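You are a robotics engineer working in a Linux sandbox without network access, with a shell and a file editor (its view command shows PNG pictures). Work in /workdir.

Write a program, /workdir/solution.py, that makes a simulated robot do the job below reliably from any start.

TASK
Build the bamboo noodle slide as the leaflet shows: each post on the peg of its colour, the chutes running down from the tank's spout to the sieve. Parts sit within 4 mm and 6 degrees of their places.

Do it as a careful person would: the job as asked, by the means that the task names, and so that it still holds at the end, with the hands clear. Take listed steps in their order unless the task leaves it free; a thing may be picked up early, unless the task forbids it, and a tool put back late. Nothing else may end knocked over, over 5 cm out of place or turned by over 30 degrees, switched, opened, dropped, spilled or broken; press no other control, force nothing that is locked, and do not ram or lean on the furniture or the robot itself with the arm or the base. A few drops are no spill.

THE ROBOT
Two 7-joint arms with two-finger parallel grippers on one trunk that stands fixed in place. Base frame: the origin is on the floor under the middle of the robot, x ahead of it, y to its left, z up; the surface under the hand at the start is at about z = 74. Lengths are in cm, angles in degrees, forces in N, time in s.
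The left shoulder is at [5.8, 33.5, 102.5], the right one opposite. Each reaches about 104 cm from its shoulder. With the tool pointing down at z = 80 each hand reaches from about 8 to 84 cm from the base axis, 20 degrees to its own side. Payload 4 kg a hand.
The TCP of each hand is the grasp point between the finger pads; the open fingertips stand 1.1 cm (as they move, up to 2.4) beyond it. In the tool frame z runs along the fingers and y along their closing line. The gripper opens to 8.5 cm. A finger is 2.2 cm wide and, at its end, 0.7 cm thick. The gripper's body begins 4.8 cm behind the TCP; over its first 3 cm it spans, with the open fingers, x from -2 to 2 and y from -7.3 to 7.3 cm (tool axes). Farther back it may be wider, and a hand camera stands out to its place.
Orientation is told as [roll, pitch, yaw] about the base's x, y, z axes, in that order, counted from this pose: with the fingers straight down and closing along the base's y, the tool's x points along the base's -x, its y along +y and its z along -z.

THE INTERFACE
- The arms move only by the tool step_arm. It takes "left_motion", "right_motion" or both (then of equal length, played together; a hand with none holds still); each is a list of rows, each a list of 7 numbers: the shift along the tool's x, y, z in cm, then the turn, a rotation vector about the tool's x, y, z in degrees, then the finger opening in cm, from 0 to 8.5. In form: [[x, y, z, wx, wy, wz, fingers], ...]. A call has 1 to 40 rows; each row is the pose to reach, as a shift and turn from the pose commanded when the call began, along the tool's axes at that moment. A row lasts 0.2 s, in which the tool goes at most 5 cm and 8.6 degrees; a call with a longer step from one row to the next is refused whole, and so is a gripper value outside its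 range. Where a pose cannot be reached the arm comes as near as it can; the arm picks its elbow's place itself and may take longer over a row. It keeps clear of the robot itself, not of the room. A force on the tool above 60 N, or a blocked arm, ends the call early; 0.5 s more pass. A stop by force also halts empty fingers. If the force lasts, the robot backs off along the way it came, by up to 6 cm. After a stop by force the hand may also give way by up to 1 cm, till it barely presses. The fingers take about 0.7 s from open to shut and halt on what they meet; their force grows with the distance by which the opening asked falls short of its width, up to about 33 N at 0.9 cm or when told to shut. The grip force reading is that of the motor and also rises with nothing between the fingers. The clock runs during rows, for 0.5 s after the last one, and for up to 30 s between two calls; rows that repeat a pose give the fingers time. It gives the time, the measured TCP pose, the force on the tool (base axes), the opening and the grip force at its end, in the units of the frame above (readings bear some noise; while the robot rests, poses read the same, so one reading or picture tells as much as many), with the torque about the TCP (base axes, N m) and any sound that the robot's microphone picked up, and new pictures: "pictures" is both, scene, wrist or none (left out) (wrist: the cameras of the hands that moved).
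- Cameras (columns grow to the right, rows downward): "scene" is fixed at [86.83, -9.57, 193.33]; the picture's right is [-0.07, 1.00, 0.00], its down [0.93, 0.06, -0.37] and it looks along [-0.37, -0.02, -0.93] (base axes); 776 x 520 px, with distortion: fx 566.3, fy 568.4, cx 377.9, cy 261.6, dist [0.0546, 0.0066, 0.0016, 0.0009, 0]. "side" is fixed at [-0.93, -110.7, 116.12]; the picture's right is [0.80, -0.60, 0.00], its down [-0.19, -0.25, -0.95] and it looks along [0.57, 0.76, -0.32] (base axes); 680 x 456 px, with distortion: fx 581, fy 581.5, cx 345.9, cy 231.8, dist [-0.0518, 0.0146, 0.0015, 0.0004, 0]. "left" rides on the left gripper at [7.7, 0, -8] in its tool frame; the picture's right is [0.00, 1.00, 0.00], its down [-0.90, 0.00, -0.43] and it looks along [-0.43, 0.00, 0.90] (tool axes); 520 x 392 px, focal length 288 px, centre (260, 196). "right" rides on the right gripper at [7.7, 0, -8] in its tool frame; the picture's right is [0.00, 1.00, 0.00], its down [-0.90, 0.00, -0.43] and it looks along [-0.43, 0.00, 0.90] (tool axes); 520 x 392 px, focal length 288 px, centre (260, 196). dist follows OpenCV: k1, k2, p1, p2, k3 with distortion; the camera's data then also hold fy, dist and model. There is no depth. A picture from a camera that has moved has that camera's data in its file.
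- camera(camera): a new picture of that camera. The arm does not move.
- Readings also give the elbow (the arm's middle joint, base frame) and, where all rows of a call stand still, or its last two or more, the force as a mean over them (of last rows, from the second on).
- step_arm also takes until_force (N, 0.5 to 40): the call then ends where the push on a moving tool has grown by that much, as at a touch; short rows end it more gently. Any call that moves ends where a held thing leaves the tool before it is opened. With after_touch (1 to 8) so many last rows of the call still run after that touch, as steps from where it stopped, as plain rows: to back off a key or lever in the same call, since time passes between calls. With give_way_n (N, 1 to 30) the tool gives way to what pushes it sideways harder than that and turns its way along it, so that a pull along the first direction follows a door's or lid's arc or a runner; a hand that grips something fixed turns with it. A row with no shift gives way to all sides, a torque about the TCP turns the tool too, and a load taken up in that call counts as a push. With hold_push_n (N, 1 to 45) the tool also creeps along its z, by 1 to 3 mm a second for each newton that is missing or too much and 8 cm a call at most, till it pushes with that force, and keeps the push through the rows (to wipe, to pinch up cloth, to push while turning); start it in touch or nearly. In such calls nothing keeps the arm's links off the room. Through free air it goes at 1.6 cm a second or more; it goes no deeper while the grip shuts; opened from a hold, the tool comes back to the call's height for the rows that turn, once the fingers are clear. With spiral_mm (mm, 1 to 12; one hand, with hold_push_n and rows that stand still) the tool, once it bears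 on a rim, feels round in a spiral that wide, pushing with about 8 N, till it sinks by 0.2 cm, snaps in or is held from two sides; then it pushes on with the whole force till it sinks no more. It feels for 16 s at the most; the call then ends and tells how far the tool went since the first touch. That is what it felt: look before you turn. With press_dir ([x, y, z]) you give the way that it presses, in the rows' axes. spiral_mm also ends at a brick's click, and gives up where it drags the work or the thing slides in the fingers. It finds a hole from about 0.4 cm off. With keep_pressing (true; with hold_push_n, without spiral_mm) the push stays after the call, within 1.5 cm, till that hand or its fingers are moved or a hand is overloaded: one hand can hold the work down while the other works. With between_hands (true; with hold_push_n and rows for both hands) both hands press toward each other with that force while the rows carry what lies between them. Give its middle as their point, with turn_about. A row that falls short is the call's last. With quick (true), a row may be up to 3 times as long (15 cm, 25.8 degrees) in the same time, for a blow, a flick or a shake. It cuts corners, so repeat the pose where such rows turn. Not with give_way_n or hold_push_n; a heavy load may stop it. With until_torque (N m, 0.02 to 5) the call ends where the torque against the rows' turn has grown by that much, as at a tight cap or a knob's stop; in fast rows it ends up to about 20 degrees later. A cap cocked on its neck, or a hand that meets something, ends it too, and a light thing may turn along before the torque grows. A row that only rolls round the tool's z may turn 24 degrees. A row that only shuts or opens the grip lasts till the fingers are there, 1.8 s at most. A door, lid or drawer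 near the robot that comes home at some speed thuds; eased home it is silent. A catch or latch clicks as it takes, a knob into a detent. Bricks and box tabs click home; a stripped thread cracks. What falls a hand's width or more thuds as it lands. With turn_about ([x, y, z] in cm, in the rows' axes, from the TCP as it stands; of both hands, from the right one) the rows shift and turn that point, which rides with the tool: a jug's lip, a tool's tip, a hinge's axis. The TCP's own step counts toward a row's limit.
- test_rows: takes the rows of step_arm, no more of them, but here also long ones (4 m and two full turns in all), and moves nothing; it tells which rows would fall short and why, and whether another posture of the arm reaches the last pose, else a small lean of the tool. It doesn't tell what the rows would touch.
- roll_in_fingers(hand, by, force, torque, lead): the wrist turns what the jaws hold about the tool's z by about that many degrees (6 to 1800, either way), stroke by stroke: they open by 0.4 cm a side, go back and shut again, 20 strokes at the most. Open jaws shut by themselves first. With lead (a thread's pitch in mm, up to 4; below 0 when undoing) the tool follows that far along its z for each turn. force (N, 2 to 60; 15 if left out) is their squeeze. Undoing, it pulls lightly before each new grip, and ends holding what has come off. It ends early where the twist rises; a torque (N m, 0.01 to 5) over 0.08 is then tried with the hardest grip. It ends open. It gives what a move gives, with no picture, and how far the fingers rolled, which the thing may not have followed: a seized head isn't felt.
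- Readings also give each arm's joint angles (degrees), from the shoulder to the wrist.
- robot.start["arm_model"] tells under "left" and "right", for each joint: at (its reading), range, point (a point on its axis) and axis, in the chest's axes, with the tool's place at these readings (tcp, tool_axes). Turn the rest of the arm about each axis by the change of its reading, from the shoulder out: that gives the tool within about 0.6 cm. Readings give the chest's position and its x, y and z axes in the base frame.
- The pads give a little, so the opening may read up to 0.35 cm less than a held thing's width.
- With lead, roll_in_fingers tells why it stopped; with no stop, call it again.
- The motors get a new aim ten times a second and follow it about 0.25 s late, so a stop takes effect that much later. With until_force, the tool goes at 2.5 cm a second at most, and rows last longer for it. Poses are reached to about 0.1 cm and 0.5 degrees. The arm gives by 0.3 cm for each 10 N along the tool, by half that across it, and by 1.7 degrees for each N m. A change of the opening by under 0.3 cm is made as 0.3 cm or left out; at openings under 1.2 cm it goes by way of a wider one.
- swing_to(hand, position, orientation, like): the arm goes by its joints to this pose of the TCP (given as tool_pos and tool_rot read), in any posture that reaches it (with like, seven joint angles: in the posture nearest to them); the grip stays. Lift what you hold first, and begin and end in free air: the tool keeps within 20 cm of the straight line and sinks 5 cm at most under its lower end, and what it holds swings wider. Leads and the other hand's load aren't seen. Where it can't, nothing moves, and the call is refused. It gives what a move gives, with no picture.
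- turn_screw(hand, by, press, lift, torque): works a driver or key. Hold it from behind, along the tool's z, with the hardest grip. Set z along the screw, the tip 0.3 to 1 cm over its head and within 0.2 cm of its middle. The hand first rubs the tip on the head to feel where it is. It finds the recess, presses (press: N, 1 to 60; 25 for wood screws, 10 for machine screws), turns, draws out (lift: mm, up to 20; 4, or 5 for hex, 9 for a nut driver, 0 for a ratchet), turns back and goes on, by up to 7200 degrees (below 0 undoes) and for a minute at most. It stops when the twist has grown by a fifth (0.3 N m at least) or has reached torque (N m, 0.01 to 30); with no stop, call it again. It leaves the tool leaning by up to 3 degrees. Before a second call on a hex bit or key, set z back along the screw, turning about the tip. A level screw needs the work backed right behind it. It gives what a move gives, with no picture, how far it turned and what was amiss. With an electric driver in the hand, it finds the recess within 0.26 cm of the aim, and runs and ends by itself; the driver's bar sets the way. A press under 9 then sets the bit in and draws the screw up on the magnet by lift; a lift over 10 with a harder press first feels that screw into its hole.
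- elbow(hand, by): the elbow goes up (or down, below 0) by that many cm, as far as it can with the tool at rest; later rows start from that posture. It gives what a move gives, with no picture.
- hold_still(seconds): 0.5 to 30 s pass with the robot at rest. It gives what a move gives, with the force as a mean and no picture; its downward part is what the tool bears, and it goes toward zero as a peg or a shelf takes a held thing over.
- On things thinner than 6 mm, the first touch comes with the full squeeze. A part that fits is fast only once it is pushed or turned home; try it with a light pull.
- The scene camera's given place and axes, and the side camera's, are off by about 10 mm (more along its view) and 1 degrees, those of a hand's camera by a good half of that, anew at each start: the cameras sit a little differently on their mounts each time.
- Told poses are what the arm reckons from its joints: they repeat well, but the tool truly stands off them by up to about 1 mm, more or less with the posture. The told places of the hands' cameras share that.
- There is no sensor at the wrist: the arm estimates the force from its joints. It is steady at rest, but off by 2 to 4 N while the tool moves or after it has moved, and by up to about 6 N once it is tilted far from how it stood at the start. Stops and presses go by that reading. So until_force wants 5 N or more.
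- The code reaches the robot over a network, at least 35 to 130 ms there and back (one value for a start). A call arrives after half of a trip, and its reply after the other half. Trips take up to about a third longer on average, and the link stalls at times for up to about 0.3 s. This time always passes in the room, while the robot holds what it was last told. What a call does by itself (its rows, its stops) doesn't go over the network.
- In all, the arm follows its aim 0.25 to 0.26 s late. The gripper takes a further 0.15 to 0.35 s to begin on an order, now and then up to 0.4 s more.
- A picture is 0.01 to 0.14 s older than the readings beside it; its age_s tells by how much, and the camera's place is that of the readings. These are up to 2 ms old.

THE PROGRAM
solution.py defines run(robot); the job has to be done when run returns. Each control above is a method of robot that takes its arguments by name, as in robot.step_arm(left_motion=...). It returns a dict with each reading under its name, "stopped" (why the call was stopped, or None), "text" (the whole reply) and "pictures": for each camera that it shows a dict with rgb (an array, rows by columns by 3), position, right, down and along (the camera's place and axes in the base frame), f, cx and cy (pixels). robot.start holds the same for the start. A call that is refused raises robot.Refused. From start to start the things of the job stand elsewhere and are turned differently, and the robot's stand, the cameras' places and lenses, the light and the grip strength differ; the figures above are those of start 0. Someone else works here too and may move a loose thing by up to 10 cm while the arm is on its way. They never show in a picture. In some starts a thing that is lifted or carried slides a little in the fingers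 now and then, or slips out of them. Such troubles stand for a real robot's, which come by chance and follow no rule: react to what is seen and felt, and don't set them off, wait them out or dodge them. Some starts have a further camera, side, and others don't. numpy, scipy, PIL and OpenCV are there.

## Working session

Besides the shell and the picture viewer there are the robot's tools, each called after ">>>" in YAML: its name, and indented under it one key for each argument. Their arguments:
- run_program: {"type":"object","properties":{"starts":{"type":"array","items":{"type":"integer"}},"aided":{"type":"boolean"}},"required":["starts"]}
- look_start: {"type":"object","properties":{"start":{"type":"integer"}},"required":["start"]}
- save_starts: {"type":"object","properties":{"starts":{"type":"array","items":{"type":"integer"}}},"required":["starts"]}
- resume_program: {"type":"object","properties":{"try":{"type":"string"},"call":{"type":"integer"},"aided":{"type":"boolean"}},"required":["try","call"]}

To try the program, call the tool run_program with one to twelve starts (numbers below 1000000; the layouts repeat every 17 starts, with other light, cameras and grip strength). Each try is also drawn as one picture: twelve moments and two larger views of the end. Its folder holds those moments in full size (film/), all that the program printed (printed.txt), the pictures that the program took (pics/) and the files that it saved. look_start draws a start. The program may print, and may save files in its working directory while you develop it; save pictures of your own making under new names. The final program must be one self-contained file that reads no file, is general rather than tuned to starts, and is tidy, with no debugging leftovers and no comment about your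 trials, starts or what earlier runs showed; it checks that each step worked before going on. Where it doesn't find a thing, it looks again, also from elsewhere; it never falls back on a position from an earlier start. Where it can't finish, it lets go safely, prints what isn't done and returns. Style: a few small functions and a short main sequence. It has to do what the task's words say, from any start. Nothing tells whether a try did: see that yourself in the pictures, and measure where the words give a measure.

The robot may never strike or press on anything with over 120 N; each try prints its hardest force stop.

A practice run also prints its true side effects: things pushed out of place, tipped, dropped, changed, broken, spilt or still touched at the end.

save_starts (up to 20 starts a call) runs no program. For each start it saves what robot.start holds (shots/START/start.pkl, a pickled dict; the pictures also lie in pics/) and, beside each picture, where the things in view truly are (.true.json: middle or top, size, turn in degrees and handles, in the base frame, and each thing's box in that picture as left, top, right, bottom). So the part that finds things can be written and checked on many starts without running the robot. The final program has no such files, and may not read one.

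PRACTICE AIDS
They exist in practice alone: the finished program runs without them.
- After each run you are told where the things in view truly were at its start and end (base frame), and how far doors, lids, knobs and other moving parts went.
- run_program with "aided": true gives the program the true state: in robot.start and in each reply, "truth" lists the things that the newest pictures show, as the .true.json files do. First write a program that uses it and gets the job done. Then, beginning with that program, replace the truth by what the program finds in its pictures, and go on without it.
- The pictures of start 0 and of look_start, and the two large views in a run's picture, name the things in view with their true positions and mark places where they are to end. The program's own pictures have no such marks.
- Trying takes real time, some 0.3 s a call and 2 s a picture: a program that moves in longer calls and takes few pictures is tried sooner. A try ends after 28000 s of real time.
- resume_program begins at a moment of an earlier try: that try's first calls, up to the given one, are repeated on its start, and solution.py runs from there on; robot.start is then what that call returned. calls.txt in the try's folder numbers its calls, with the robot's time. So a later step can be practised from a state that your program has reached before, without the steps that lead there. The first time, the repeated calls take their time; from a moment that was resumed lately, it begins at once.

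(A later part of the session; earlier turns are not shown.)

```bash
cd /workdir; for s in 1 5; do sed -n '/STEP 17/,$p' runs/015_start$s/log.txt | grep -v travel | cut -c1-200 | head -50; done; grep -c MISS runs/015*/log.txt; sed -n '/STEP 14/,$p' runs/015_start2/log.txt | cut -c1-220;  sed -n '/STEP 3/,$p' runs/015_start4/log.txt | cut -c1-220 | head -14
```

```text
[246 537s] STEP 17
[246 537s] plan 17 right 0.4 spout [26.6  16.67 74.57] yaw 25.2 tilt 90.0 [ 27.37  15.03  76.82  13.59   6.36 115.16] [ 58.68 -19.93  96.27  15.     0.18  90.67] False
[248 543s] measure #79 0.77 [ 0.02  0.07  0.    0.   -0.01 -1.49] spout [26.62 16.74 74.57] yaw 23.7 tilt 90.0 true [26.7, 16.7, 74.6] 113.0 54
[250 547s] grasp None 1.15 1.2 44.2 [-0.02  0.03  0.03 -0.07  0.15  0.11]
[253 555s] load #80 0.71 [-0.01  0.04 -0.01 -0.02  0.45 -0.07] 1.15 spout [ 65.45 -16.86  95.26] yaw -57.6 tilt 89.6 true [65.5, -16.9, 95.3] 91.0 56
[253 555s] site #81 0.51 [-0.05  0.08 -0.   -0.   -0.   -0.02] base [ 50.49 -24.82  75.71] yaw -89.2 tilt 0.0 true [50.6, -24.8, 75.7] -89.0 0
[253 555s] support #82 0.48 [-0.01 -0.04 -0.   -0.   -0.    0.72] tank [ 58.55 -13.31  94.6 ] yaw -88.6 tilt 0.0 true [58.7, -13.3, 94.6] -89.0 0
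[256 562s] slide #83 0.1 0.8 [3.  1.1 0.1] [ 0.    0.08  0.21  0.25 -0.12  0.34] spout [ 58.66 -18.    94.24] yaw 64.8 tilt 90.2 true [58.7, -18.1, 94.3] 92.0 56
[258 563s] slide #84 0.6 1.35 [1.6 0.1 0.5] [ 0.01  0.57 -0.02 -0.16  0.07 -0.21] spout [ 58.68 -17.53  93.99] yaw -113.0 tilt 89.8 true [58.7, -17.6, 94.0] 91.0 56
[262 568s] placed #85 0.6 [-0.04 -0.19 -0.    0.    0.   -0.29] spout [ 58.63 -18.28  94.02] yaw -20.4 tilt 90.0 true [58.7, -18.1, 93.9] 91.0 56
[270 583s] inspect 0 0.42 [0.17 0.27 0.48] tub [ 42.79 -15.42  78.13] yaw -179.3 tilt 4.7
[270 583s] inspect 1 0.67 [ 0.12  0.03 -0.  ] cup [ 51.19 -20.96  77.88] yaw -179.2 tilt 0.0
[270 583s] inspect 2 0.68 [0.11 0.04 0.  ] cup [ 50.29 -28.77  77.88] yaw 135.8 tilt 0.0
[270 583s] inspect 3 0.74 [0.04 0.32 0.12] sieve [ 42.83 -15.38  79.06] yaw -179.2 tilt 0.1
[270 583s] inspect 4 0.22 [ 0.07 -0.02 -0.  ] red post [ 41.61 -34.05  78.1 ] yaw 165.8 tilt 0.0
[270 583s] inspect 5 0.25 [ 0.07 -0.   -0.  ] red post [ 41.46 -23.03  78.1 ] yaw -179.2 tilt 0.0
[270 583s] inspect 6 0.41 [ 0.12 -0.   -0.  ] yellow post [ 57.19 -35.23  80.  ] yaw -179.2 tilt 0.0
[270 583s] inspect 7 0.31 [ 0.04 -0.01 -0.  ] yellow post [ 46.11 -35.4   80.  ] yaw -179.2 tilt 0.0
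[270 583s] inspect 8 0.64 [0.09 0.02 0.  ] chute [ 41.56 -28.59  82.07] yaw 91.1 tilt 0.0
[270 583s] inspect 9 0.73 [0.08 0.07 0.  ] chute [ 51.72 -35.23  85.87] yaw -179.0 tilt 0.0
[270 583s] inspect 10 0.37 [ 0.14 -0.01 -0.  ] blue post [ 58.8 -19.7  81.9] yaw -179.2 tilt 0.0
[270 583s] inspect 11 0.34 [ 0.1   0.05 -0.  ] blue post [ 58.92 -30.63  81.9 ] yaw 45.8 tilt 0.0
[270 583s] inspect 12 0.4 [ 0.11 -0.06 -0.13] white post [ 61.25 -12.45  83.47] yaw -179.1 tilt 0.4
[270 583s] inspect 13 0.45 [ 0.12 -0.01  0.  ] white post [ 56.08 -12.52  83.6 ] yaw 165.8 tilt 0.0
[270 583s] inspect 14 0.72 [0.12 0.   0.  ] chute [ 58.85 -25.11  89.67] yaw -89.4 tilt 0.0
[270 583s] inspect 15 0.56 [0.04 0.01 0.  ] tank [ 58.61 -13.28  94.6 ] yaw -88.8 tilt 0.0
[270 583s] inspect 16 0.66 [ 0.09 -0.03 -0.  ] lid [ 58.65 -12.5   99.29] yaw -179.2 tilt 0.0
[270 583s] inspect 17 0.53 [ 0.05 -0.13 -0.  ] spout [ 58.68 -18.21  94.02] yaw -20.4 tilt 90.0
[270 583s] TROUBLE 0 the tub cannot be reached
[270 583s] TROUBLE 0 the tub cannot be reached
[270 583s] TROUBLE 0 the tub cannot be reached
[270 583s] TROUBLE 0 the tub cannot be reached
[270 583s] TROUBLE 0 the tub cannot be reached
[270 583s] TROUBLE 0 the tub cannot be reached
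[270 583s] TROUBLE 0 the tub cannot be reached
[271 619s] cpu 233.709447898
[247 542s] STEP 17
[247 542s] plan 17 left 3.4 spout [54.44 17.7  75.37] yaw 178.9 tilt 90.0 [ 54.47  18.9   77.44   0.     0.03 268.86] [ 56.31 -17.91  95.81  -0.   -30.    89.99] False
[251 554s] measure #79 0.78 [-0.04 -0.01 -0.   -0.   -0.   -0.4 ] spout [54.4  17.69 75.37] yaw 178.5 tilt 90.0 true [54.5, 17.7, 75.4] -91.0 18
[253 558s] grasp None 1.19 1.2 29.0 [ 0.03 -0.02  0.07  0.    0.03  0.16]
[256 568s] load #80 0.47 [ 0.04 -0.18 -0.    0.04 -0.6   0.11] 1.19 spout [ 50.74 -15.5   95.24] yaw 1.0 tilt 89.6 true [50.5, -15.5, 95.2] 90.0 32
[256 568s] site #81 0.58 [ 0.2  -0.05  0.    0.    0.   -0.29] base [ 49.24 -23.31  75.71] yaw -90.3 tilt 0.0 true [49.2, -23.3, 75.7] -90.0 0
[256 568s] support #82 0.43 [ 0.1   0.05  0.    0.    0.   -0.65] tank [ 57.66 -11.93  94.6 ] yaw -91.0 tilt 0.0 true [57.4, -11.9, 94.6] -90.0 0
[259 575s] slide #83 0.1 1.35 [ 0.6  0.5 -1.7] [ 0.05  0.01  0.08  0.1   0.02 -0.11] spout [ 57.63 -16.7   94.1 ] yaw -0.9 tilt 89.9 true [57.4, -16.7, 94.1] 89.0 32
[263 579s] placed #84 0.6 [ 0.25  0.18 -0.57  2.76 -0.05 -0.4 ] spout [ 57.83 -16.54  93.45] yaw 3.4 tilt 87.2 true [57.4, -16.7, 93.9] 90.0 26
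[263 579s] TROUBLE 17 the spout did not stay in its place
[263 579s] plan 17 right 0.9 spout [ 57.83 -16.54  93.45] yaw 3.4 tilt 87.2 [ 57.79 -18.45  95.61  17.75  -0.41  88.65] [ 57.55 -18.52  96.27  15.    -0.25  89.05] False
[266 590s] measure #85 0.5 [-0.45  0.2   0.02 -2.76  0.03  0.97] spout [ 57.38 -16.34  93.47] yaw -0.4 tilt 90.0 true [57.4, -16.7, 93.9] 90.0 26
[268 594s] grasp None 1.19 1.2 29.0 [-0.07 -0.03 -0.06  0.2  -0.01 -0.27]
[272 599s] load #86 0.67 [ 0.42  0.01 -0.41 -0.53 -4.13 -0.16] 1.19 spout [ 50.52 -15.72  95.66] yaw 6.4 tilt 86.0 true [50.6, -15.7, 95.7] 89.0 26
[272 599s] site #87 0.51 [-0.27 -0.04 -0.    0.   -0.   -0.01] base [ 48.97 -23.35  75.7 ] yaw -90.3 tilt 0.0 true [49.2, -23.3, 75.7] -90.0 0
[272 599s] support #88 0.47 [-0.03  0.02 -0.    0.    0.    0.15] tank [ 57.36 -11.95  94.6 ] yaw -90.8 tilt 0.0 true [57.4, -11.9, 94.6] -91.0 0
[275 606s] slide #89 0.1 1.3 [ 1.1  0.1 -1.1] [-0.05  0.1   0.15  0.33 -0.02 -0.08] spout [ 57.25 -16.62  94.18] yaw -0.3 tilt 89.7 true [57.4, -16.6, 94.2] 89.0 26
[279 610s] placed #90 0.55 [ 0.05 -0.14 -0.    0.   -0.    0.3 ] spout [ 57.35 -16.88  94.02] yaw -0.5 tilt 90.0 true [57.5, -16.7, 93.9] 90.0 27
[288 630s] inspect 0 0.38 [-0.09  0.05 -0.47] tub [ 41.39 -14.07  77.18] yaw 179.7 tilt 1.5
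[288 630s] inspect 1 0.62 [0.07 0.04 0.  ] cup [ 49.7  -19.49  77.88] yaw 164.7 tilt 0.0
[288 630s] inspect 2 0.64 [ 0.04  0.07 -0.  ] cup [ 48.62 -27.26  77.87] yaw 179.7 tilt 0.0
[288 630s] inspect 3 0.68 [-0.02  0.09  0.  ] sieve [ 41.43 -13.99  78.95] yaw 179.7 tilt 0.0
[288 630s] inspect 4 0.23 [ 0.06  0.01 -0.  ] red post [ 39.9  -32.37  78.1 ] yaw 104.7 tilt 0.0
[288 630s] inspect 5 0.19 [ 0.    0.02 -0.  ] red post [ 39.9  -21.36  78.1 ] yaw 179.7 tilt 0.0
[288 630s] inspect 6 0.28 [ 0.1   0.01 -0.  ] yellow post [ 55.44 -33.87  80.  ] yaw 179.7 tilt 0.0
[288 630s] inspect 7 0.32 [ 0.05  0.03 -0.  ] yellow post [ 44.39 -33.79  80.  ] yaw 179.7 tilt 0.0
[288 630s] inspect 8 0.64 [0.08 0.04 0.  ] chute [ 39.95 -26.91  82.07] yaw 89.3 tilt 0.0
[288 630s] inspect 9 0.61 [0.   0.05 0.  ] chute [ 49.92 -33.8   85.87] yaw 179.8 tilt 0.0
[288 630s] inspect 10 0.4 [0.03 0.01 0.  ] blue post [ 57.27 -18.36  81.9 ] yaw 179.7 tilt 0.0
[288 630s] inspect 11 0.36 [ 0.05  0.01 -0.  ] blue post [ 57.23 -29.37  81.9 ] yaw 44.7 tilt 0.0
[288 630s] inspect 12 0.4 [-0.12  0.01  0.13] white post [ 59.85 -11.19  83.73] yaw 179.6 tilt 0.6
[288 630s] inspect 13 0.45 [0.05 0.01 0.  ] white post [ 54.73 -11.14  83.6 ] yaw 164.7 tilt 0.0
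[288 630s] inspect 14 0.66 [0.08 0.04 0.  ] chute [ 57.28 -23.76  89.67] yaw -90.4 tilt 0.0
[288 630s] inspect 15 0.54 [ 0.1   0.01 -0.  ] tank [ 57.37 -11.98  94.6 ] yaw -90.7 tilt 0.0
[288 630s] inspect 16 0.63 [ 0.11  0.04 -0.  ] lid [ 57.39 -11.12  99.29] yaw 89.7 tilt 0.0
[288 630s] inspect 17 0.47 [ 0.12  0.01 -0.  ] spout [ 57.36 -16.76  94.02] yaw -0.5 tilt 90.0
[288 630s] TROUBLE 0 the tub cannot be reached
[288 630s] TROUBLE 0 the tub cannot be reached
[288 630s] TROUBLE 0 the tub cannot be reached
[288 630s] TROUBLE 0 the tub cannot be reached
[288 630s] TROUBLE 0 the tub cannot be reached
[288 630s] TROUBLE 0 the tub cannot be reached
[288 630s] TROUBLE 0 the tub cannot be reached
[289 665s] cpu 272.825728315
runs/015_start1/log.txt:0
runs/015_start2/log.txt:0
runs/015_start4/log.txt:0
runs/015_start5/log.txt:0
[214 487s] STEP 14
[214 487s] plan 14 right 5.1 spout [50.01 12.37 75.37] yaw -163.0 tilt 90.0 [ 50.01  12.37  77.2   -0.01   0.04 196.99] [ 36.5  13.   77.2  -0.    0.  270. ] True
[215 498s] travel left [ 42.  62. 108.] None [-0.13 -0.01 -0.29 -0.2   0.1  -0.1 ] [-25.6  21.   20.4  74.5  -7.1  85.5  45.2]
[216 505s] travel right [50.02 12.37 81.7 ] None [-0.03  0.01  0.12  0.18  0.1  -0.11] [ 42.9  56.3  -6.7  59.2   6.3  64.9 -32.3]
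[217 505s] measure #62 0.54 [ 0.04  0.13  0.   -0.    0.    0.29] spout [50.05 12.5  75.37] yaw -162.7 tilt 90.0 true [50.1, 12.3, 75.4] 107.0 18
[219 510s] grasp None 5.2 5.2 41.1 [ 0.    0.02 -0.03 -0.08 -0.08  0.18]
[221 517s] travel right [36.52 12.99 79.73] None [ 0.03  0.06  0.06  0.14  0.1  -0.08] [ 44.4  50.1 -21.8  81.6  21.2  52.5  17.8]
[222 517s] load #63 0.54 [-0.01 -0.02 -0.06 -0.02 -0.02  0.04] 5.2 spout [36.46 12.93 77.87] yaw -53.7 tilt 90.1 true [36.5, 12.9, 77.8] 180.0 18
[226 523s] plan 14 right -0.6 spout [36.49 12.95 75.37] yaw 90.0 tilt 90.0 [ 38.3   12.94  77.62   0.22  15.   180.07] [ 36.3   21.    77.62  -0.    15.   180.  ] True
[227 532s] travel right [39.46 12.93 81.97] None [ 0.06  0.04  0.08  0.04 -0.    0.09] [ 45.2  54.7  -5.7  64.3  -7.1  71.2 -46. ]
[228 532s] measure #64 0.62 [-0.12  0.13 -0.   -0.   -0.    0.12] spout [36.37 13.08 75.37] yaw 90.2 tilt 90.0 true [36.5, 12.9, 75.4] 180.0 18
[230 536s] grasp None 1.19 1.2 40.8 [-0.01  0.06 -0.09  0.04 -0.1   0.22]
[232 540s] travel right [36.32 20.94 80.21] None [ 0.07  0.02  0.11  0.15 -0.   -0.27] [ 52.7  62.4  -5.2  50.3  -7.9  76.3 -52.9]
[233 540s] load #65 0.46 [-0.1  -0.02 -0.05  0.02 -0.05  0.11] 1.19 spout [34.35 20.99 77.84] yaw -107.1 tilt 89.9 true [34.5, 20.8, 77.9] 180.0 15
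[237 546s] plan 14 left -0.5 spout [34.5  20.99 75.37] yaw 89.6 tilt 90.0 [ 36.31  20.97  77.62   0.41  15.   179.67] [ 38.3   13.    77.62  -0.    15.   180.  ] True
[238 558s] travel right [ 42. -62. 108.] None [-0.12 -0.17 -0.22  0.3   0.2   0.1 ] [-25.7  20.7  19.7  75.   -6.8  85.1  44.8]
[239 563s] travel left [37.47 20.94 81.97] None [ 0.11  0.03 -0.   -0.07 -0.2  -0.17] [ 17.1  33.6  -0.1 111.3  -5.2  50.  -13.2]
[240 563s] measure #66 0.69 [-0.02 -0.18  0.    0.   -0.   -0.29] spout [34.49 20.82 75.37] yaw 89.3 tilt 90.0 true [34.7, 20.8, 75.4] 179.0 18
[242 567s] grasp None 1.19 1.2 40.7 [-0.07 -0.01  0.02 -0.16  0.3  -0.04]
[244 571s] travel left [38.37 13.01 80.1 ] None [ 0.07 -0.01  0.01  0.26  0.    0.21] [ 25.2  38.6  -1.5 105.1  -7.3  49.7 -21. ]
[245 571s] load #67 0.58 [ 0.02 -0.01 -0.02 -0.02 -0.39 -0.23] 1.19 spout [36.44 13.01 77.89] yaw -150.2 tilt 89.6 true [36.6, 13.0, 77.9] 180.0 17
[249 577s] plan 14 right -0.6 spout [36.49 12.95 75.37] yaw 90.0 tilt 90.0 [ 38.29  12.95  77.62   0.05  15.   180.05] [ 34.3   21.    77.62  -0.    15.   180.  ] True
[250 588s] travel left [ 42.  62. 108.] None [-0.04 -0.06  0.11  0.    0.1   0.1 ] [-26.9  21.   18.5  75.1  -6.6  84.8  45. ]
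[251 595s] travel right [39.46 12.95 81.97] None [ 0.08  0.09  0.09  0.07 -0.1  -0.16] [ 45.1  54.8  -5.9  64.   -6.9  71.4 -46. ]
[252 595s] measure #68 0.62 [ 0.05  0.15 -0.   -0.   -0.   -0.07] spout [36.53 13.11 75.37] yaw 90.0 tilt 90.0 true [36.7, 13.0, 75.4] 180.0 18
[254 599s] grasp None 1.19 1.2 41.0 [ 0.03 -0.03 -0.07 -0.03 -0.1   0.29]
[256 603s] travel right [34.28 21.03 80.19] None [ 0.03 -0.06  0.06  0.03 -0.    0.01] [ 53.8  60.7  -5.6  54.4  -8.1  73.5 -54.3]
[257 603s] load #69 0.46 [-0.17 -0.1  -0.08  0.02  0.59 -0.02] 1.19 spout [32.35 21.16 77.92] yaw -0.7 tilt 90.6 true [32.6, 21.0, 78.0] 179.0 12
[261 609s] plan 14 right -0.4 spout [32.54 21.   75.37] yaw -90.0 tilt 90.0 [ 33.74  21.    77.44  -0.1   -0.   180.04] [ 37.7   13.    77.44  -0.     0.   180.  ] True
[262 616s] travel right [33.74 21.01 81.94] None [-0.01  0.05 -0.06 -0.2   0.2  -0.46] [ 63.1  52.    0.8  67.4  -0.6  60.5 -61.8]
[263 616s] measure #70 0.64 [ 0.06 -0.06  0.   -0.    0.   -0.08] spout [32.6  20.94 75.37] yaw -90.0 tilt 90.0 true [32.7, 20.8, 75.4] 180.0 18
[265 620s] grasp None 1.19 1.2 40.1 [ 0.08  0.03  0.02 -0.1   0.1   0.36]
[267 624s] travel right [37.62 12.97 79.92] None [ 0.03 -0.01 -0.03  0.1  -0.    0.04] [ 55.7  48.    0.6  80.8  -0.4  51.1 -55.5]
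[268 624s] load #71 0.51 [ 0.07 -0.08 -0.02  0.02 -0.28  0.38] 1.19 spout [36.53 13.09 77.93] yaw -164.8 tilt 89.7 true [36.6, 12.9, 77.9] 179.0 18
[272 630s] plan 14 right -0.4 spout [36.52 12.99 75.37] yaw 90.1 tilt 90.0 [ 38.32  12.99  77.62  -0.    15.   180.09] [ 46.3  -31.    77.62   0.    15.   180.  ] True
[273 637s] travel right [39.49 12.99 81.97] None [-0.02  0.01 -0.02  0.02  0.   -0.02] [ 45.4  54.9  -5.3  63.6  -7.2  71.8 -45.9]
[274 637s] measure #72 0.63 [-0.08 -0.05 -0.   -0.   -0.   -0.1 ] spout [36.44 12.94 75.37] yaw 90.0 tilt 90.0 true [36.6, 12.8, 75.4] 180.0 18
[276 641s] grasp None 1.19 1.2 40.6 [-0.04 -0.01  0.06  0.12  0.   -0.14]
[277 642s] TROUBLE 14 the spout cannot be placed in this grip
[277 642s] TROUBLE 14 there is no room to set the spout down
[277 642s] TROUBLE 14 there is no room to set the spout down
[278 658s] travel right [ 42. -62. 108.] None [ 0.08  0.04  0.13 -0.   -0.1  -0.  ] [-26.6  21.   19.   75.2  -6.7  85.   45. ]
[278 658s] cpu 100.268848929
[77 206s] STEP 3
[77 206s] plan 3 right 4.6 sieve [ 34.53 -55.77  76.24] yaw 179.9 tilt 13.4 [ 35.59 -60.61  78.72  13.34  -0.79  14.97] [ 37.52   3.3   82.46   0.    -0.   152.67] False
[78 215s] travel right [ 35.53 -61.65  83.1 ] None [ 0.01  0.03  0.07 -0.24 -0.25 -0.12] [-17.4  46.7  54.7 102.2 -45.8  69.8 -73.7]
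[80 216s] measure #13 0.83 [ 0.04 -0.03  0.    0.02  0.05  0.03] sieve [ 34.57 -55.8   76.24] yaw 179.9 tilt 13.4 
[82 220s] grasp None 1.0 1.05 29.5 [-0.02 -0.06  0.03  0.11  0.1  -0.06]
[84 225s] travel right [42.83  6.43 87.22] stopped in row 9 (right hand): the held thing left the tool; the commanded pose is now the measured one [ 5.32 50.06 -0.05 -9.23 -5.64 69.  ] [-12.6  21.   19.3 120.  -21.9  47.
[84 225s] TROUBLE 3 the right hand was stopped on its way
[85 228s] travel right [ 30.62 -41.32  96.53] None [ 0.04  0.08 -0.01  0.15  0.16  0.19] [   2.7    0.9   19.6  122.1    2.3   59.7 -144.5]
[87 234s] travel right [ 39.14 -38.22  96.53] None [ 0.   -0.09  0.04 -0.02 -0.22 -0.31] [ -1.1   7.2  10.8 115.2  -4.   54.9  34.2]
[89 238s] travel right [ 28.17 -28.15  98.84] None [-0.09 -0.02 -0.07 -0.04 -0.13  0.32] [ 18.8  -7.9  -8.7 126.2  12.7  61.7  86.3]
[90 238s] search 0.05 sieve [ 49.93 -40.23  76.11] yaw 180.0 tilt 4.9 true [47.3, -41.1, 77.2] 87.0 0
[91 244s] travel right [ 49.28 -13.92 107.41] None [ 0.07 -0.09 -0.05 -0.    0.39 -0.31] [ 13.9  18.9  -1.9  79.8 -12.6  77.6  76.9]
[93 246s] travel right [ 62.66 -28.72 107.41] None [ 0.06  0.07  0.05 -0.3   0.    0.1 ] [ -3.1  36.9   0.7  50.9 -14.3  93.   92.9]
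[95 249s] travel right [ 42.36 -46.89 107.41] None [ 0.01 -0.02 -0.14  0.1  -0.29  0.03] [-25.6  15.3   6.2  84.7 -13.   87.6 123.1]
```

View /workdir/runs/015_start4/film.png

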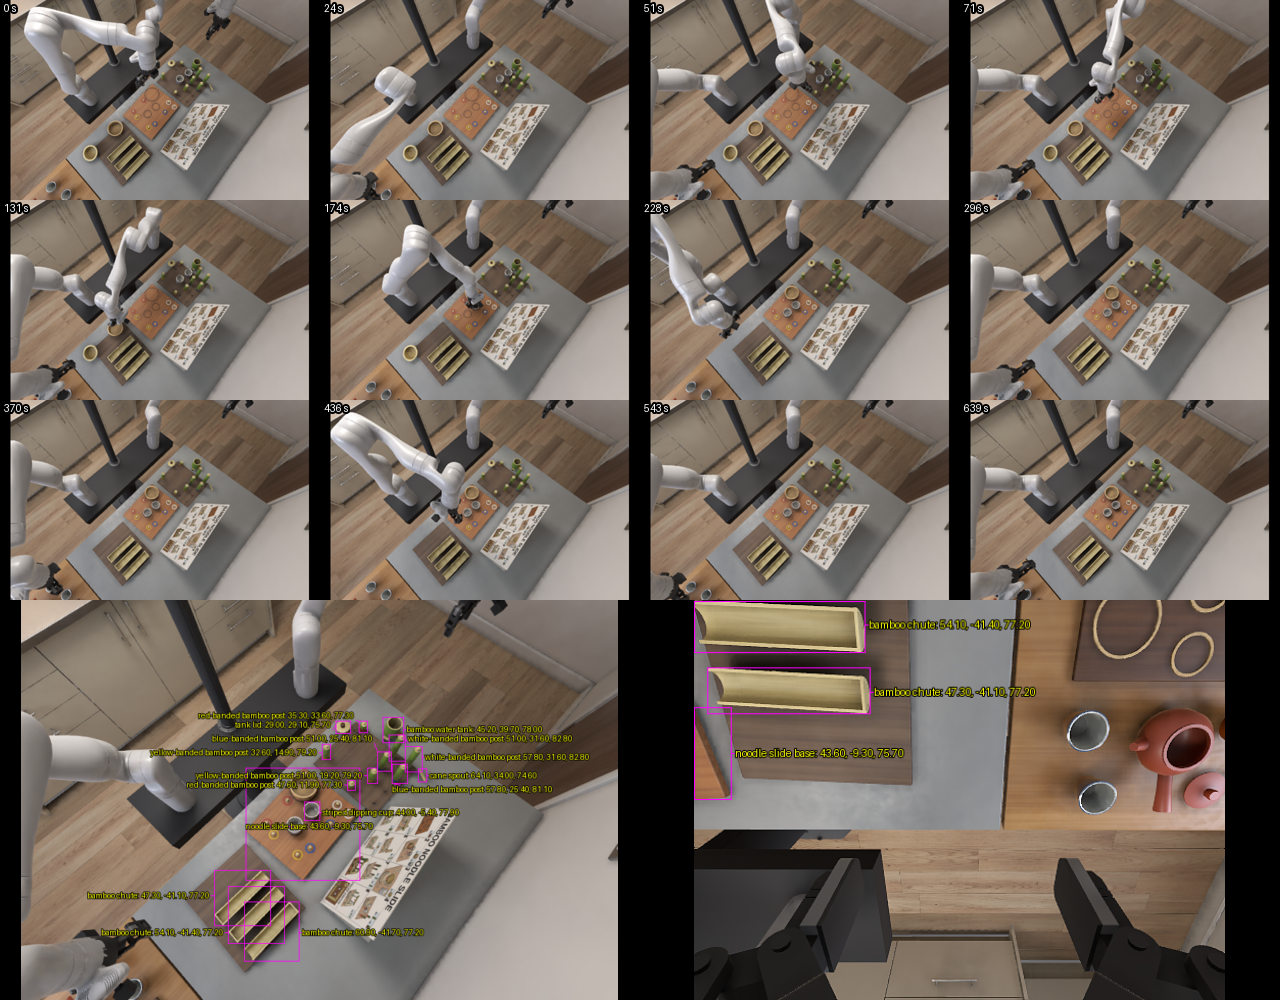

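```bash
cd /workdir; ls; wc -l src/*.py; cat src/a_geometry.py src/b_parts.py
```

```text
calib0.py
dev
fitshape.py
fs1.py
fs2.py
fs3.py
lib0.py
mont.py
p1.pkl
p2.pkl
p3.pkl
pics
runs
shapes_dev.py
shots
solution.py
src
start0
util.py
v
  223 src/a_geometry.py
  191 src/b_parts.py
  300 src/c_sight.py
  131 src/d_arm.py
  150 src/e_bench.py
  166 src/f_plan.py
  216 src/g_look.py
  321 src/h_task.py
 1698 total
"""Builds the bamboo noodle slide of the leaflet.

The hand cameras are calibrated on the base, every part is found by fitting its model to the pictures, and each
part is measured again before it is gripped, in the fingers, and once it is in its place. Units: cm, degrees, N.
"""
import itertools
from collections import Counter, namedtuple
from functools import cached_property, lru_cache, partial

import cv2
import numpy as np
from numpy.linalg import inv, norm
from scipy import ndimage
from scipy.optimize import least_squares
from scipy.spatial import cKDTree
from scipy.spatial.transform import Rotation

# ---------------------------------------------------------------- frames

UP = np.array([0.0, 0.0, 1.0])
SAME = np.eye(4)


def frame(rotation=np.eye(3), place=(0, 0, 0)):
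    T = np.eye(4)
    T[:3, :3], T[:3, 3] = rotation, place
    return T


def shift(x=0.0, y=0.0, z=0.0):
    return frame(place=(x, y, z))


def turn(x=0.0, y=0.0, z=0.0):
    """A turn given as a rotation vector."""
    return frame(cv2.Rodrigues(np.radians([x, y, z], dtype=float))[0])


def turn_of(T):
    return Rotation.from_matrix(T[:3, :3]).as_rotvec(degrees=True)


def moved(T, points):
    return np.asarray(points, float) @ T[:3, :3].T + T[:3, 3]


def unit(v):
    return v / np.maximum(norm(v, axis=-1, keepdims=True), 1e-9)


def angle(a, b):
    return np.degrees(np.arccos(np.clip(unit(np.asarray(a, float)) @ unit(np.asarray(b, float)), -1, 1)))


def heading(v):
    return np.degrees(np.arctan2(v[1], v[0]))


def nudged(T, step, about=(0, 0, 0)):
    """T shifted by step[:3] and turned by step[3:] (outer axes) about one of its own points."""
    pivot = moved(T, about)
    return shift(*(pivot + step[:3])) @ turn(*step[3:]) @ shift(*-pivot) @ T


def spaced(length, step):
    """Fractions of a length, evenly spread about a step apart."""
    count = max(1, int(np.ceil(length / step)))
    return (np.arange(count) + 0.5) / count


# ---------------------------------------------------------------- solids

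GREEN, PALE, WOOD, BOARD, COPPER, BROWN, RED, YELLOW, BLUE, WHITE, GREY, BLACK, CHINA, EDGE = range(1, 15)
FACE = 16  # added to a paint to tell two neighbouring faces of one colour apart


class Box:
    def __init__(self, T, size, paint):
        self.T, self.back, self.half, self.paints = T, inv(T), np.array(size) / 2, [paint]
        self.centre, self.radius = T[:3, 3], norm(self.half)

    def hit(self, eye, rays):
        """Depth and paint where rays (in the solid's frame) first meet it."""
        rays = np.where(np.abs(rays) < 1e-9, 1e-9, rays)
        middle, reach = -eye / rays, self.half / np.abs(rays)
        enter, leave = (middle - reach).max(1), (middle + reach).min(1)
        return np.where((enter < leave) & (enter > 0), enter, np.inf), np.full(len(rays), self.paints[0])

    def edges(self, eye, step):
        """Points on the lines that may show as edges from the eye, and the lines' directions."""
        points, along = [], []
        for axis, a, b in itertools.product(range(3), (-1, 1), (-1, 1)):
            s = 2 * spaced(2 * self.half[axis], step) - 1
            points.append(np.roll(np.c_[s, a + 0 * s, b + 0 * s], axis, 1) * self.half)
            along.append(np.tile(np.eye(3)[axis], (len(s), 1)))
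        return np.vstack(points), np.vstack(along)

    def skin(self, step):
        grid = np.meshgrid(*[np.linspace(-1, 1, int(2 * h / step) + 2) for h in self.half])
        points = np.stack(grid, -1).reshape(-1, 3)
        return points[np.abs(points).max(1) == 1] * self.half


class Lathe:
    """A profile of (radius, height, paint of the next stretch) spun about z; a half one keeps only x > 0.

    The profile runs outward along the bottom, up the outside and inward along the top.
    """

    def __init__(self, T, profile, half=False):
        self.T, self.back, self.is_half = T, inv(T), half
        self.corners = np.array([p[:2] for p in profile], float)
        self.paints = np.array([p[2] for p in profile[:-1]])
        self.start, self.run = self.corners[:-1], np.diff(self.corners, axis=0)
        self.a, self.b = unit(self.run)[:, 1], -unit(self.run)[:, 0]
        self.c = self.a * self.start[:, 0] + self.b * self.start[:, 1]
        middle = (self.corners[:, 1].min() + self.corners[:, 1].max()) / 2
        self.centre, self.radius = moved(T, (0, 0, middle)), norm(self.corners - (0, middle), axis=1).max()

    def hit(self, eye, rays):
        a, b, (x, y, z) = self.a, self.b, rays.T[:, :, None]
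        k = self.c - b * eye[2]
        A = a * a * (x * x + y * y) - (b * z) ** 2
        B = a * a * (eye[0] * x + eye[1] * y) + k * b * z
        C = a * a * (eye[0] ** 2 + eye[1] ** 2) - k * k
        with np.errstate(all="ignore"):
            t = np.where(a == 0, k / np.minimum(b * z, -1e-9), (-B - np.sign(a) * np.sqrt(B * B - A * C)) / A)
            r = np.hypot(eye[0] + t * x, eye[1] + t * y) - self.start[:, 0]
            h = eye[2] + t * z - self.start[:, 1]
            s = (r * self.run[:, 0] + h * self.run[:, 1]) / (self.run ** 2).sum(1)
            good = (t > 0) & (s >= 0) & (s <= 1) & (np.abs(a * r + b * h) < 1e-3)
            if self.is_half:
                good &= eye[0] + t * x > 0
        t = np.where(good, t, np.inf)
        return t.min(1), self.paints[t.argmin(1)]

    def circle(self, r, z, step):
        w = 2 * np.pi * spaced(2 * np.pi * r, step)
        return np.c_[r * np.cos(w), r * np.sin(w), z + 0 * w], np.c_[-np.sin(w), np.cos(w), 0 * w]

    def edges(self, eye, step):
        lines = [self.circle(r, z, step) for r, z in np.unique(self.corners, axis=0) if r > 0]
        for start, run, a, b, c in zip(self.start, self.run, self.a, self.b, self.c):
            lean, reach = c - b * eye[2], a * np.hypot(eye[0], eye[1])
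            for side in (-1, 1) if abs(lean) < abs(reach) else ():
                w = np.arctan2(eye[1], eye[0]) + side * np.arccos(lean / reach)
                plane = np.array([[np.cos(w), np.sin(w), 0], [0, 0, 1]])
                s = spaced(norm(run), step)[:, None]
                lines.append(((start + s * run) @ plane, unit(run @ plane) + 0 * s))
        points, along = (np.vstack(column) for column in zip(*lines))
        keep = (points[:, 0] > 0) | (not self.is_half)
        return points[keep], along[keep]

    def skin(self, step):
        rings = [start + s * run for start, run in zip(self.start, self.run)
                 for s in np.linspace(0, 1, int(norm(run) / step) + 2)[:-1]] + [self.corners[-1]]
        points = np.vstack([self.circle(r, z, step)[0] for r, z in rings])
        return points[(points[:, 0] > 0) | (not self.is_half)]


class Shape:
    """Solids joined rigidly; it rests at certain tilts, spins change nothing and lookalike turns change little."""

    def __init__(self, name, solids, rests=((0, 0),), spins=(SAME,), grips=(), lookalikes=(), step=0.4):
        self.name, self.solids, self.spins, self.grips = name, solids, np.array(spins), grips
        self.lookalikes, self.paints = lookalikes, list({p % FACE for s in solids for p in s.paints} - {BLACK})
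        self.skin = np.vstack([moved(s.T, s.skin(step)) for s in solids])
        self.centre = (self.skin.min(0) + self.skin.max(0)) / 2
        self.radius = norm(self.skin - self.centre, axis=1).max() + 0.1
        self.rests = [self.grounded(turn(*tilt)) for tilt in rests]
        self.is_round = len(spins) > 2

    def grounded(self, T):
        """The pose T moved so that the shape stands on the origin."""
        return shift(*-moved(T, self.centre)[:2], -moved(T, self.skin)[:, 2].min()) @ T


class Thing:
    """A shape at a pose."""

    def __init__(self, shape, T):
        self.shape, self.T = shape, T

    @property
    def centre(self):
        return moved(self.T, self.shape.centre)

    @property
    def skin(self):
        return moved(self.T, self.shape.skin)

    def after(self, change):
        return Thing(self.shape, change @ self.T)

    def edges(self, eye, step):
        points, along = [], []
        for solid in self.shape.solids:
            T = self.T @ solid.T
            own_points, own_along = solid.edges((eye - T[:3, 3]) @ T[:3, :3], step)
            points.append(moved(T, own_points))
            along.append(own_along @ T[:3, :3].T)
        return np.vstack(points), np.vstack(along)


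def passing(eye, rays, ball):
    """Which rays pass through the ball that holds a shape or solid."""
    to = ball.centre - eye
    return np.flatnonzero(to @ to - (rays @ to) ** 2 < ball.radius ** 2)


def cast(things, eye, rays):
    """Depth, paint and index of the thing that each unit ray meets first (inf, 0, -1 where it meets none)."""
    depth, paint, owner = np.full(len(rays), np.inf), np.zeros(len(rays), int), np.full(len(rays), -1)
    for index, thing in enumerate(things):
        own_eye, own_rays = (eye - thing.T[:3, 3]) @ thing.T[:3, :3], rays @ thing.T[:3, :3]
        near = passing(own_eye, own_rays, thing.shape)
        for solid in thing.shape.solids if len(near) else ():
            some = near[passing(own_eye, own_rays[near], solid)]
            if len(some):
                t, p = solid.hit(moved(solid.back, own_eye), own_rays[some] @ solid.T[:3, :3])
                first = t < depth[some]
                depth[some[first]], paint[some[first]], owner[some[first]] = t[first], p[first], index
    return depth, paint, owner


# ---------------------------------------------------------------- the kit

TABLE_TOP, BASE_TOP, TRAY_TOP = 74.0, 1.6, 0.8
FINGERS_DOWN = turn(y=180)
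SPINS = [turn(z=a) for a in range(0, 360, 15)]
PEGS = {RED: [(9.08, -9.08), (-1.92, -9.08)], YELLOW: [(10.5, 6.43), (10.5, -4.57)],
        BLUE: [(-5.02, 8.24), (5.98, 8.24)], WHITE: [(-12.23, 10.84), (-12.23, 5.64)]}
POST_HEIGHTS = {RED: 4.0, YELLOW: 7.8, BLUE: 11.6, WHITE: 15.0}
CUP_RINGS, TUB_RING = [(-3.82, 0.63), (3.98, -0.37)], (-9.23, -7.57)
SPOUT_HEIGHT = 3.42

Grip = namedtuple("Grip", "T width opening cost firm")


def fingertips(width):
    """How far the fingertips stand beyond the TCP at an opening."""
    return 1.1 + 5.75 * (np.sqrt(1 - ((width / 2 - 0.57) / 5.75) ** 2) - 0.765)


def grips(contact, width, bites, tilts=(0, 15, 30, 45, 60), flips=(0,), gap=0.9, cost=0.0, firm=True):
    """Tool poses that close along the y of a contact frame, from above it or tilted about that y.

    A bite is how far the fingertips reach past the contact. Grips that aren't firm serve only to set a part down.
    """
    return [Grip(contact @ turn(y=tilt) @ turn(z=flip) @ FINGERS_DOWN @ shift(z=bite - fingertips(width)), width,
                 min(width + 2 * gap * share, 8.5), cost + rank + (tilt / 25) ** 2 + 3 * (1 - share), firm)
            for (rank, bite), tilt, flip, share
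            in itertools.product(enumerate(bites), sorted({*tilts, *-np.array(tilts)}), flips, (1, 0.5))]


def make_base():
    solids = [Box(shift(z=BASE_TOP / 2), (31.45, 26.25, BASE_TOP), BOARD)]
    for paint, places in PEGS.items():
        for place in places:
            T = shift(*place, BASE_TOP + 0.01)
            solids.append(Lathe(T, [(1.8, 0, paint), (1.25, 0)]))
            solids.append(Lathe(T, [(0.6, 0, PALE), (0.6, 1.55, PALE), (0.44, 1.8, PALE + FACE), (0, 1.8)]))
    for place, r in [(CUP_RINGS[0], 2.5), (CUP_RINGS[1], 2.5), (TUB_RING, 4.99)]:
        profile = [(r + 0.34, 0, BROWN), (r + 0.34, 0.27, BROWN), (r, 0.27, BROWN), (r, 0)]
        solids.append(Lathe(shift(*place, BASE_TOP), profile))
    return Shape("base", solids, step=0.5)


def make_post(name, band):
    h = POST_HEIGHTS[band]
    profile = [(0, 1.9, BLACK), (0.68, 1.9, BLACK), (0.68, 0, GREEN), (1.19, 0, GREEN), (1.19, 0.5, band),
               (1.24, 0.5, band), (1.24, 1.7, band), (1.19, 1.7, GREEN), (1.19, h, PALE), (0.6, h, PALE + FACE),
               (0.6, h + 0.76, PALE + FACE), (0.45, h + 1, PALE), (0, h + 1)]
    high = grips(shift(z=max(h - 1.8, 2.6)), 2.38, (1.7, 0.8))
    low = grips(shift(z=h / 2 + 0.5), 2.38, (0.3,), tilts=(30, 45, 60), cost=3)
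    return Shape(name, [Lathe(SAME, profile)], [(0, 0), (0, 90)], SPINS, high + low)


def make_chute():
    axis = shift(z=4.27) @ turn(y=4)
    pipe = [(0, -9.5, PALE), (2.1, -9.5, GREEN), (2.1, 9.5, PALE), (1.74, 9.5, PALE + FACE),
            (1.74, -9.1, PALE + FACE), (0, -9.1)]
    solids = [Lathe(axis @ turn(y=90), pipe, half=True), Box(axis @ shift(x=-9.3), (0.4, 3.48, 0.01), PALE)]
    solids += [Box(axis @ shift(y=y), (19, 0.36, 0.01), PALE) for y in (-1.92, 1.92)]
    for x, h in ((-5.5, 2.8), (5.5, 2.05)):
        profile = [(0, 1.3, BLACK), (0.68, 1.3, BLACK), (0.68, 0, GREEN), (1.23, 0, GREEN), (1.23, h, GREEN), (0, h)]
        solids.append(Lathe(shift(x), profile))
    across = [grip for flip in (0, 180) for x, cost in ((1.6, 0), (4, 2))
              for grip in grips(turn(z=flip) @ shift(x, 0, 4.1), 4.16, (1.5,), (0, 15, 30, 45), gap=0.8, cost=cost)]
    end = grips(axis @ shift(x=-9.3) @ turn(z=90), 0.4, (0.8,), (0, 35, 42), (0, 180), cost=3, firm=False)
    legs = [grip for x in (-5.5, 5.5) for grip in
            grips(shift(x, 0, 1) @ turn(x=180) @ turn(z=90), 2.46, (0.5,), (45,), (0, 180), cost=3, firm=False)]
    return Shape("chute", solids, [(0, 0), (79, 0), (-79, 0), (180, 0)], grips=across + end + legs,
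                 lookalikes=[turn(z=180)])


def make_tank():
    body = [(0, 1.8, GREEN), (2.87, 1.8, GREEN), (2.87, 8, PALE), (2.44, 8, PALE + FACE), (2.44, 2.6, PALE + FACE),
            (0, 2.6)]
    boss = [(0.98, 2.6, COPPER), (0.98, 4.5, COPPER), (0.64, 4.5, BLACK), (0.64, 2.9, BLACK), (0, 2.9)]
    solids = [Lathe(SAME, body), Lathe(shift(z=SPOUT_HEIGHT) @ turn(y=90), boss),
              Box(shift(z=1.62), (2.4, 7.6, 0.36), PALE)]
    solids += [Lathe(shift(y=y), [(0, 0, GREEN), (1.26, 0, GREEN), (1.26, 1.5)]) for y in (-2.6, 2.6)]
    round_about = [grip for spin in SPINS for grip in grips(spin @ shift(z=6.3), 5.78, (1.3, 0.3), (0, 20, 35, 50))]
    return Shape("tank", solids, [(0, 0), (0, -83), (78, 0), (-78, 0), (180, 0)], grips=round_about,
                 lookalikes=[turn(z=a) for a in (30, -30, 60, -60, 90, 180)])


def make_lid():
    profile = [(0, 0, PALE), (2.3, 0, PALE), (2.3, 0.6, PALE), (2.9, 0.6, PALE), (2.9, 1.1, PALE), (0.89, 1.1, BROWN),
               (0.89, 2.58, BROWN), (0, 2.58)]
    knob = grips(shift(z=2.1), 1.78, (0.65, 0.3), (0, 15, 30))
    disc = grips(shift(z=0.85), 5.8, (0.4, 0.1), (0, 15, 30, 45, 75, 105, 135), cost=4)
    return Shape("lid", [Lathe(SAME, profile)], [(0, 0), (0, 145)], SPINS, knob + disc)


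def make_spout():
    profile = [(0, -1, BLACK), (0.38, -1, BLACK), (0.38, -2.6, PALE), (0.48, -2.6, PALE), (0.6, -2.42, PALE),
               (0.6, 2.42, PALE), (0.48, 2.6, PALE), (0.38, 2.6, BLACK), (0.38, 1, BLACK), (0, 1)]
    spins = [spin @ end for spin in SPINS[::2] for end in (SAME, turn(y=180))]
    near_end = [grip for tilt, bites in ((0, (0.38, 0.25)), (15, (0.12,)))
                for grip in grips(shift(z=1.2) @ turn(y=90), 1.2, bites, (tilt,))]
    lengthwise = grips(turn(y=90) @ turn(z=90), 5.2, (0.25, -0.1), (0,), cost=3, firm=False)
    return Shape("spout", [Lathe(SAME, profile)], [(0, 90)], spins, near_end + lengthwise)


def make_cup():
    profile = [(0, 0, WHITE), (2.26, 0, CHINA), (2.82, 4.55, WHITE), (2.49, 4.55, CHINA), (1.98, 0.5, CHINA), (0, 0.5)]
    outside = grips(shift(z=3.6), 5.56, (1.2, 0.3))
    wall = grips(shift(0, 2.6, 4.1) @ turn(x=-7), 0.35, (1.2,), (0, 15), (0, 180), gap=0.6, cost=4)
    return Shape("cup", [Lathe(SAME, profile)], [(0, 0), (0, 83), (180, 0)], SPINS, outside + wall)


def make_tub():
    profile = [(0, 0, WOOD), (4.66, 0, WOOD + FACE), (5.01, 4.1, WOOD), (4.38, 4.1, WOOD + FACE), (4.1, 0.7, WOOD),
               (0, 0.7)]
    wall = grips(shift(0, 4.55, 3.1) @ turn(x=-4.7), 0.93, (1.4,), (0, 15, 30), (0, 180))
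    return Shape("tub", [Lathe(SAME, profile)], [(0, 0), (180, 0)], SPINS, wall)


def make_sieve():
    profile = [(0, 0, WOOD), (3.1, 0, WOOD), (4.1, 2.38, PALE), (4.78, 2.38, PALE), (4.78, 3.13, PALE),
               (3.84, 3.13, WOOD), (2.8, 0.4, WOOD), (0, 0.4)]
    flange = grips(shift(0, 4.28, 2.8), 1.05, (0.17,), (0, 15), (0, 180), gap=0.7)
    return Shape("sieve", [Lathe(SAME, profile)], [(0, 0), (180, 0)], SPINS, flange)


def make_tray(name, size, studs=()):
    solids = [Box(shift(z=TRAY_TOP / 2), (*size, TRAY_TOP), BROWN)]
    solids += [Box(shift(x, y, TRAY_TOP + h / 2), (long, wide, h), BROWN) for x, y, long, wide, h in studs]
    return Shape(name, solids, step=0.5)


def make_gripper(width):
    """The fingers and palm as their own camera sees them, a little enlarged."""
    def link(a, b, thick, wide):
        a, b = np.array(a), np.array(b)
        return shift(0, *(a + b) / 2) @ turn(x=-heading((b - a)[::-1])), (wide, thick, norm(b - a) + thick * 0.6)

    y, tip = width / 2, fingertips(width)
    bend = np.arccos((y - 0.57) / 5.75) - np.radians(56.8)
    finger = [(shift(0, y + 0.7, tip - 1.8), (2.6, 1.6, 4.0)), (shift(0, y + 1.55, tip - 4.8), (3.3, 3.2, 2.4)),
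              link((1.32, -7.75), (y + 0.75, tip - 4.45), 1.6, 4.2),
              link((y + 2.4, tip - 5.1), (3.06 + 3.17 * np.cos(bend), -8.35 + 3.17 * np.sin(bend)), 1.7, 3.1)]
    boxes = [Box(side @ T, size, BLACK) for T, size in finger for side in (SAME, turn(z=180))]
    return Shape("gripper", boxes + [Box(shift(z=-7.7), (4.3, 7.8, 6.2), BLACK)], step=4)


BASE, CHUTE, TANK, LID, SPOUT = make_base(), make_chute(), make_tank(), make_lid(), make_spout()
CUP, TUB, SIEVE = make_cup(), make_tub(), make_sieve()
POSTS = {band: make_post(f"{name} post", band)
         for name, band in (("white", WHITE), ("blue", BLUE), ("yellow", YELLOW), ("red", RED))}
STUDS = [(x, y, 0.8, 0.8, 1.1) for x in (5, 11.8) for y in (-9.3, -3.1, 3.1, 9.3)]
TRAYS = [make_tray("post tray", (30, 25), STUDS + [(-11.9, y, 2.5, 0.5, 0.8) for y in (5.3, 8.9)]),
         make_tray("chute tray", (30, 26))]
PAGE = turn(y=30)
LEAFLET = Shape("leaflet", [Box(PAGE @ shift(0.1, 0, 15.6), (0.2, 42, 30), WHITE)], step=0.7)

# A step puts a shape at a pose on the base. It goes in along a way for a depth; its anchors are the points of
# earlier steps' parts that carry it.
Step = namedtuple("Step", "shape T depth anchors way", defaults=((), (0, 0, -1)))


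def leaflet_steps():
    """The steps in the leaflet's order."""
    def add(*fields):
        steps.append(Step(*fields))
        return len(steps) - 1

    def stand(band):
        return [(add(POSTS[band], shift(*peg, BASE_TOP), 1.8), (0, 0, POST_HEIGHTS[band] + 0.8)) for peg in PEGS[band]]

    def bridge(shape, band, tops, yaw):
        T = shift(*np.mean(PEGS[band], axis=0), BASE_TOP + POST_HEIGHTS[band]) @ turn(z=yaw)
        return add(shape, T, 1.0, tops)

    steps = []
    tub = add(TUB, shift(*TUB_RING, BASE_TOP), 0.3)
    for ring in CUP_RINGS:
        add(CUP, shift(*ring, BASE_TOP), 0.3)
    add(SIEVE, steps[tub].T @ shift(z=1.78), 2.4, [(tub, (0, 0, 4.1))])
    red, yellow = stand(RED), stand(YELLOW)
    bridge(CHUTE, RED, red, 180)
    bridge(CHUTE, YELLOW, yellow, -90)
    blue, white = stand(BLUE), stand(WHITE)
    bridge(CHUTE, BLUE, blue, 0)
    tank = bridge(TANK, WHITE, white, 0)
    add(LID, steps[tank].T @ shift(z=7.4), 0.6, [(tank, (0, 0, 8))])
    add(SPOUT, steps[tank].T @ shift(5.6, 0, SPOUT_HEIGHT) @ turn(y=90), 1.5,
        [(tank, (x, 0, SPOUT_HEIGHT)) for x in (3, 4.5)], (-1, 0, 0))
    return steps


STEPS = leaflet_steps()
```

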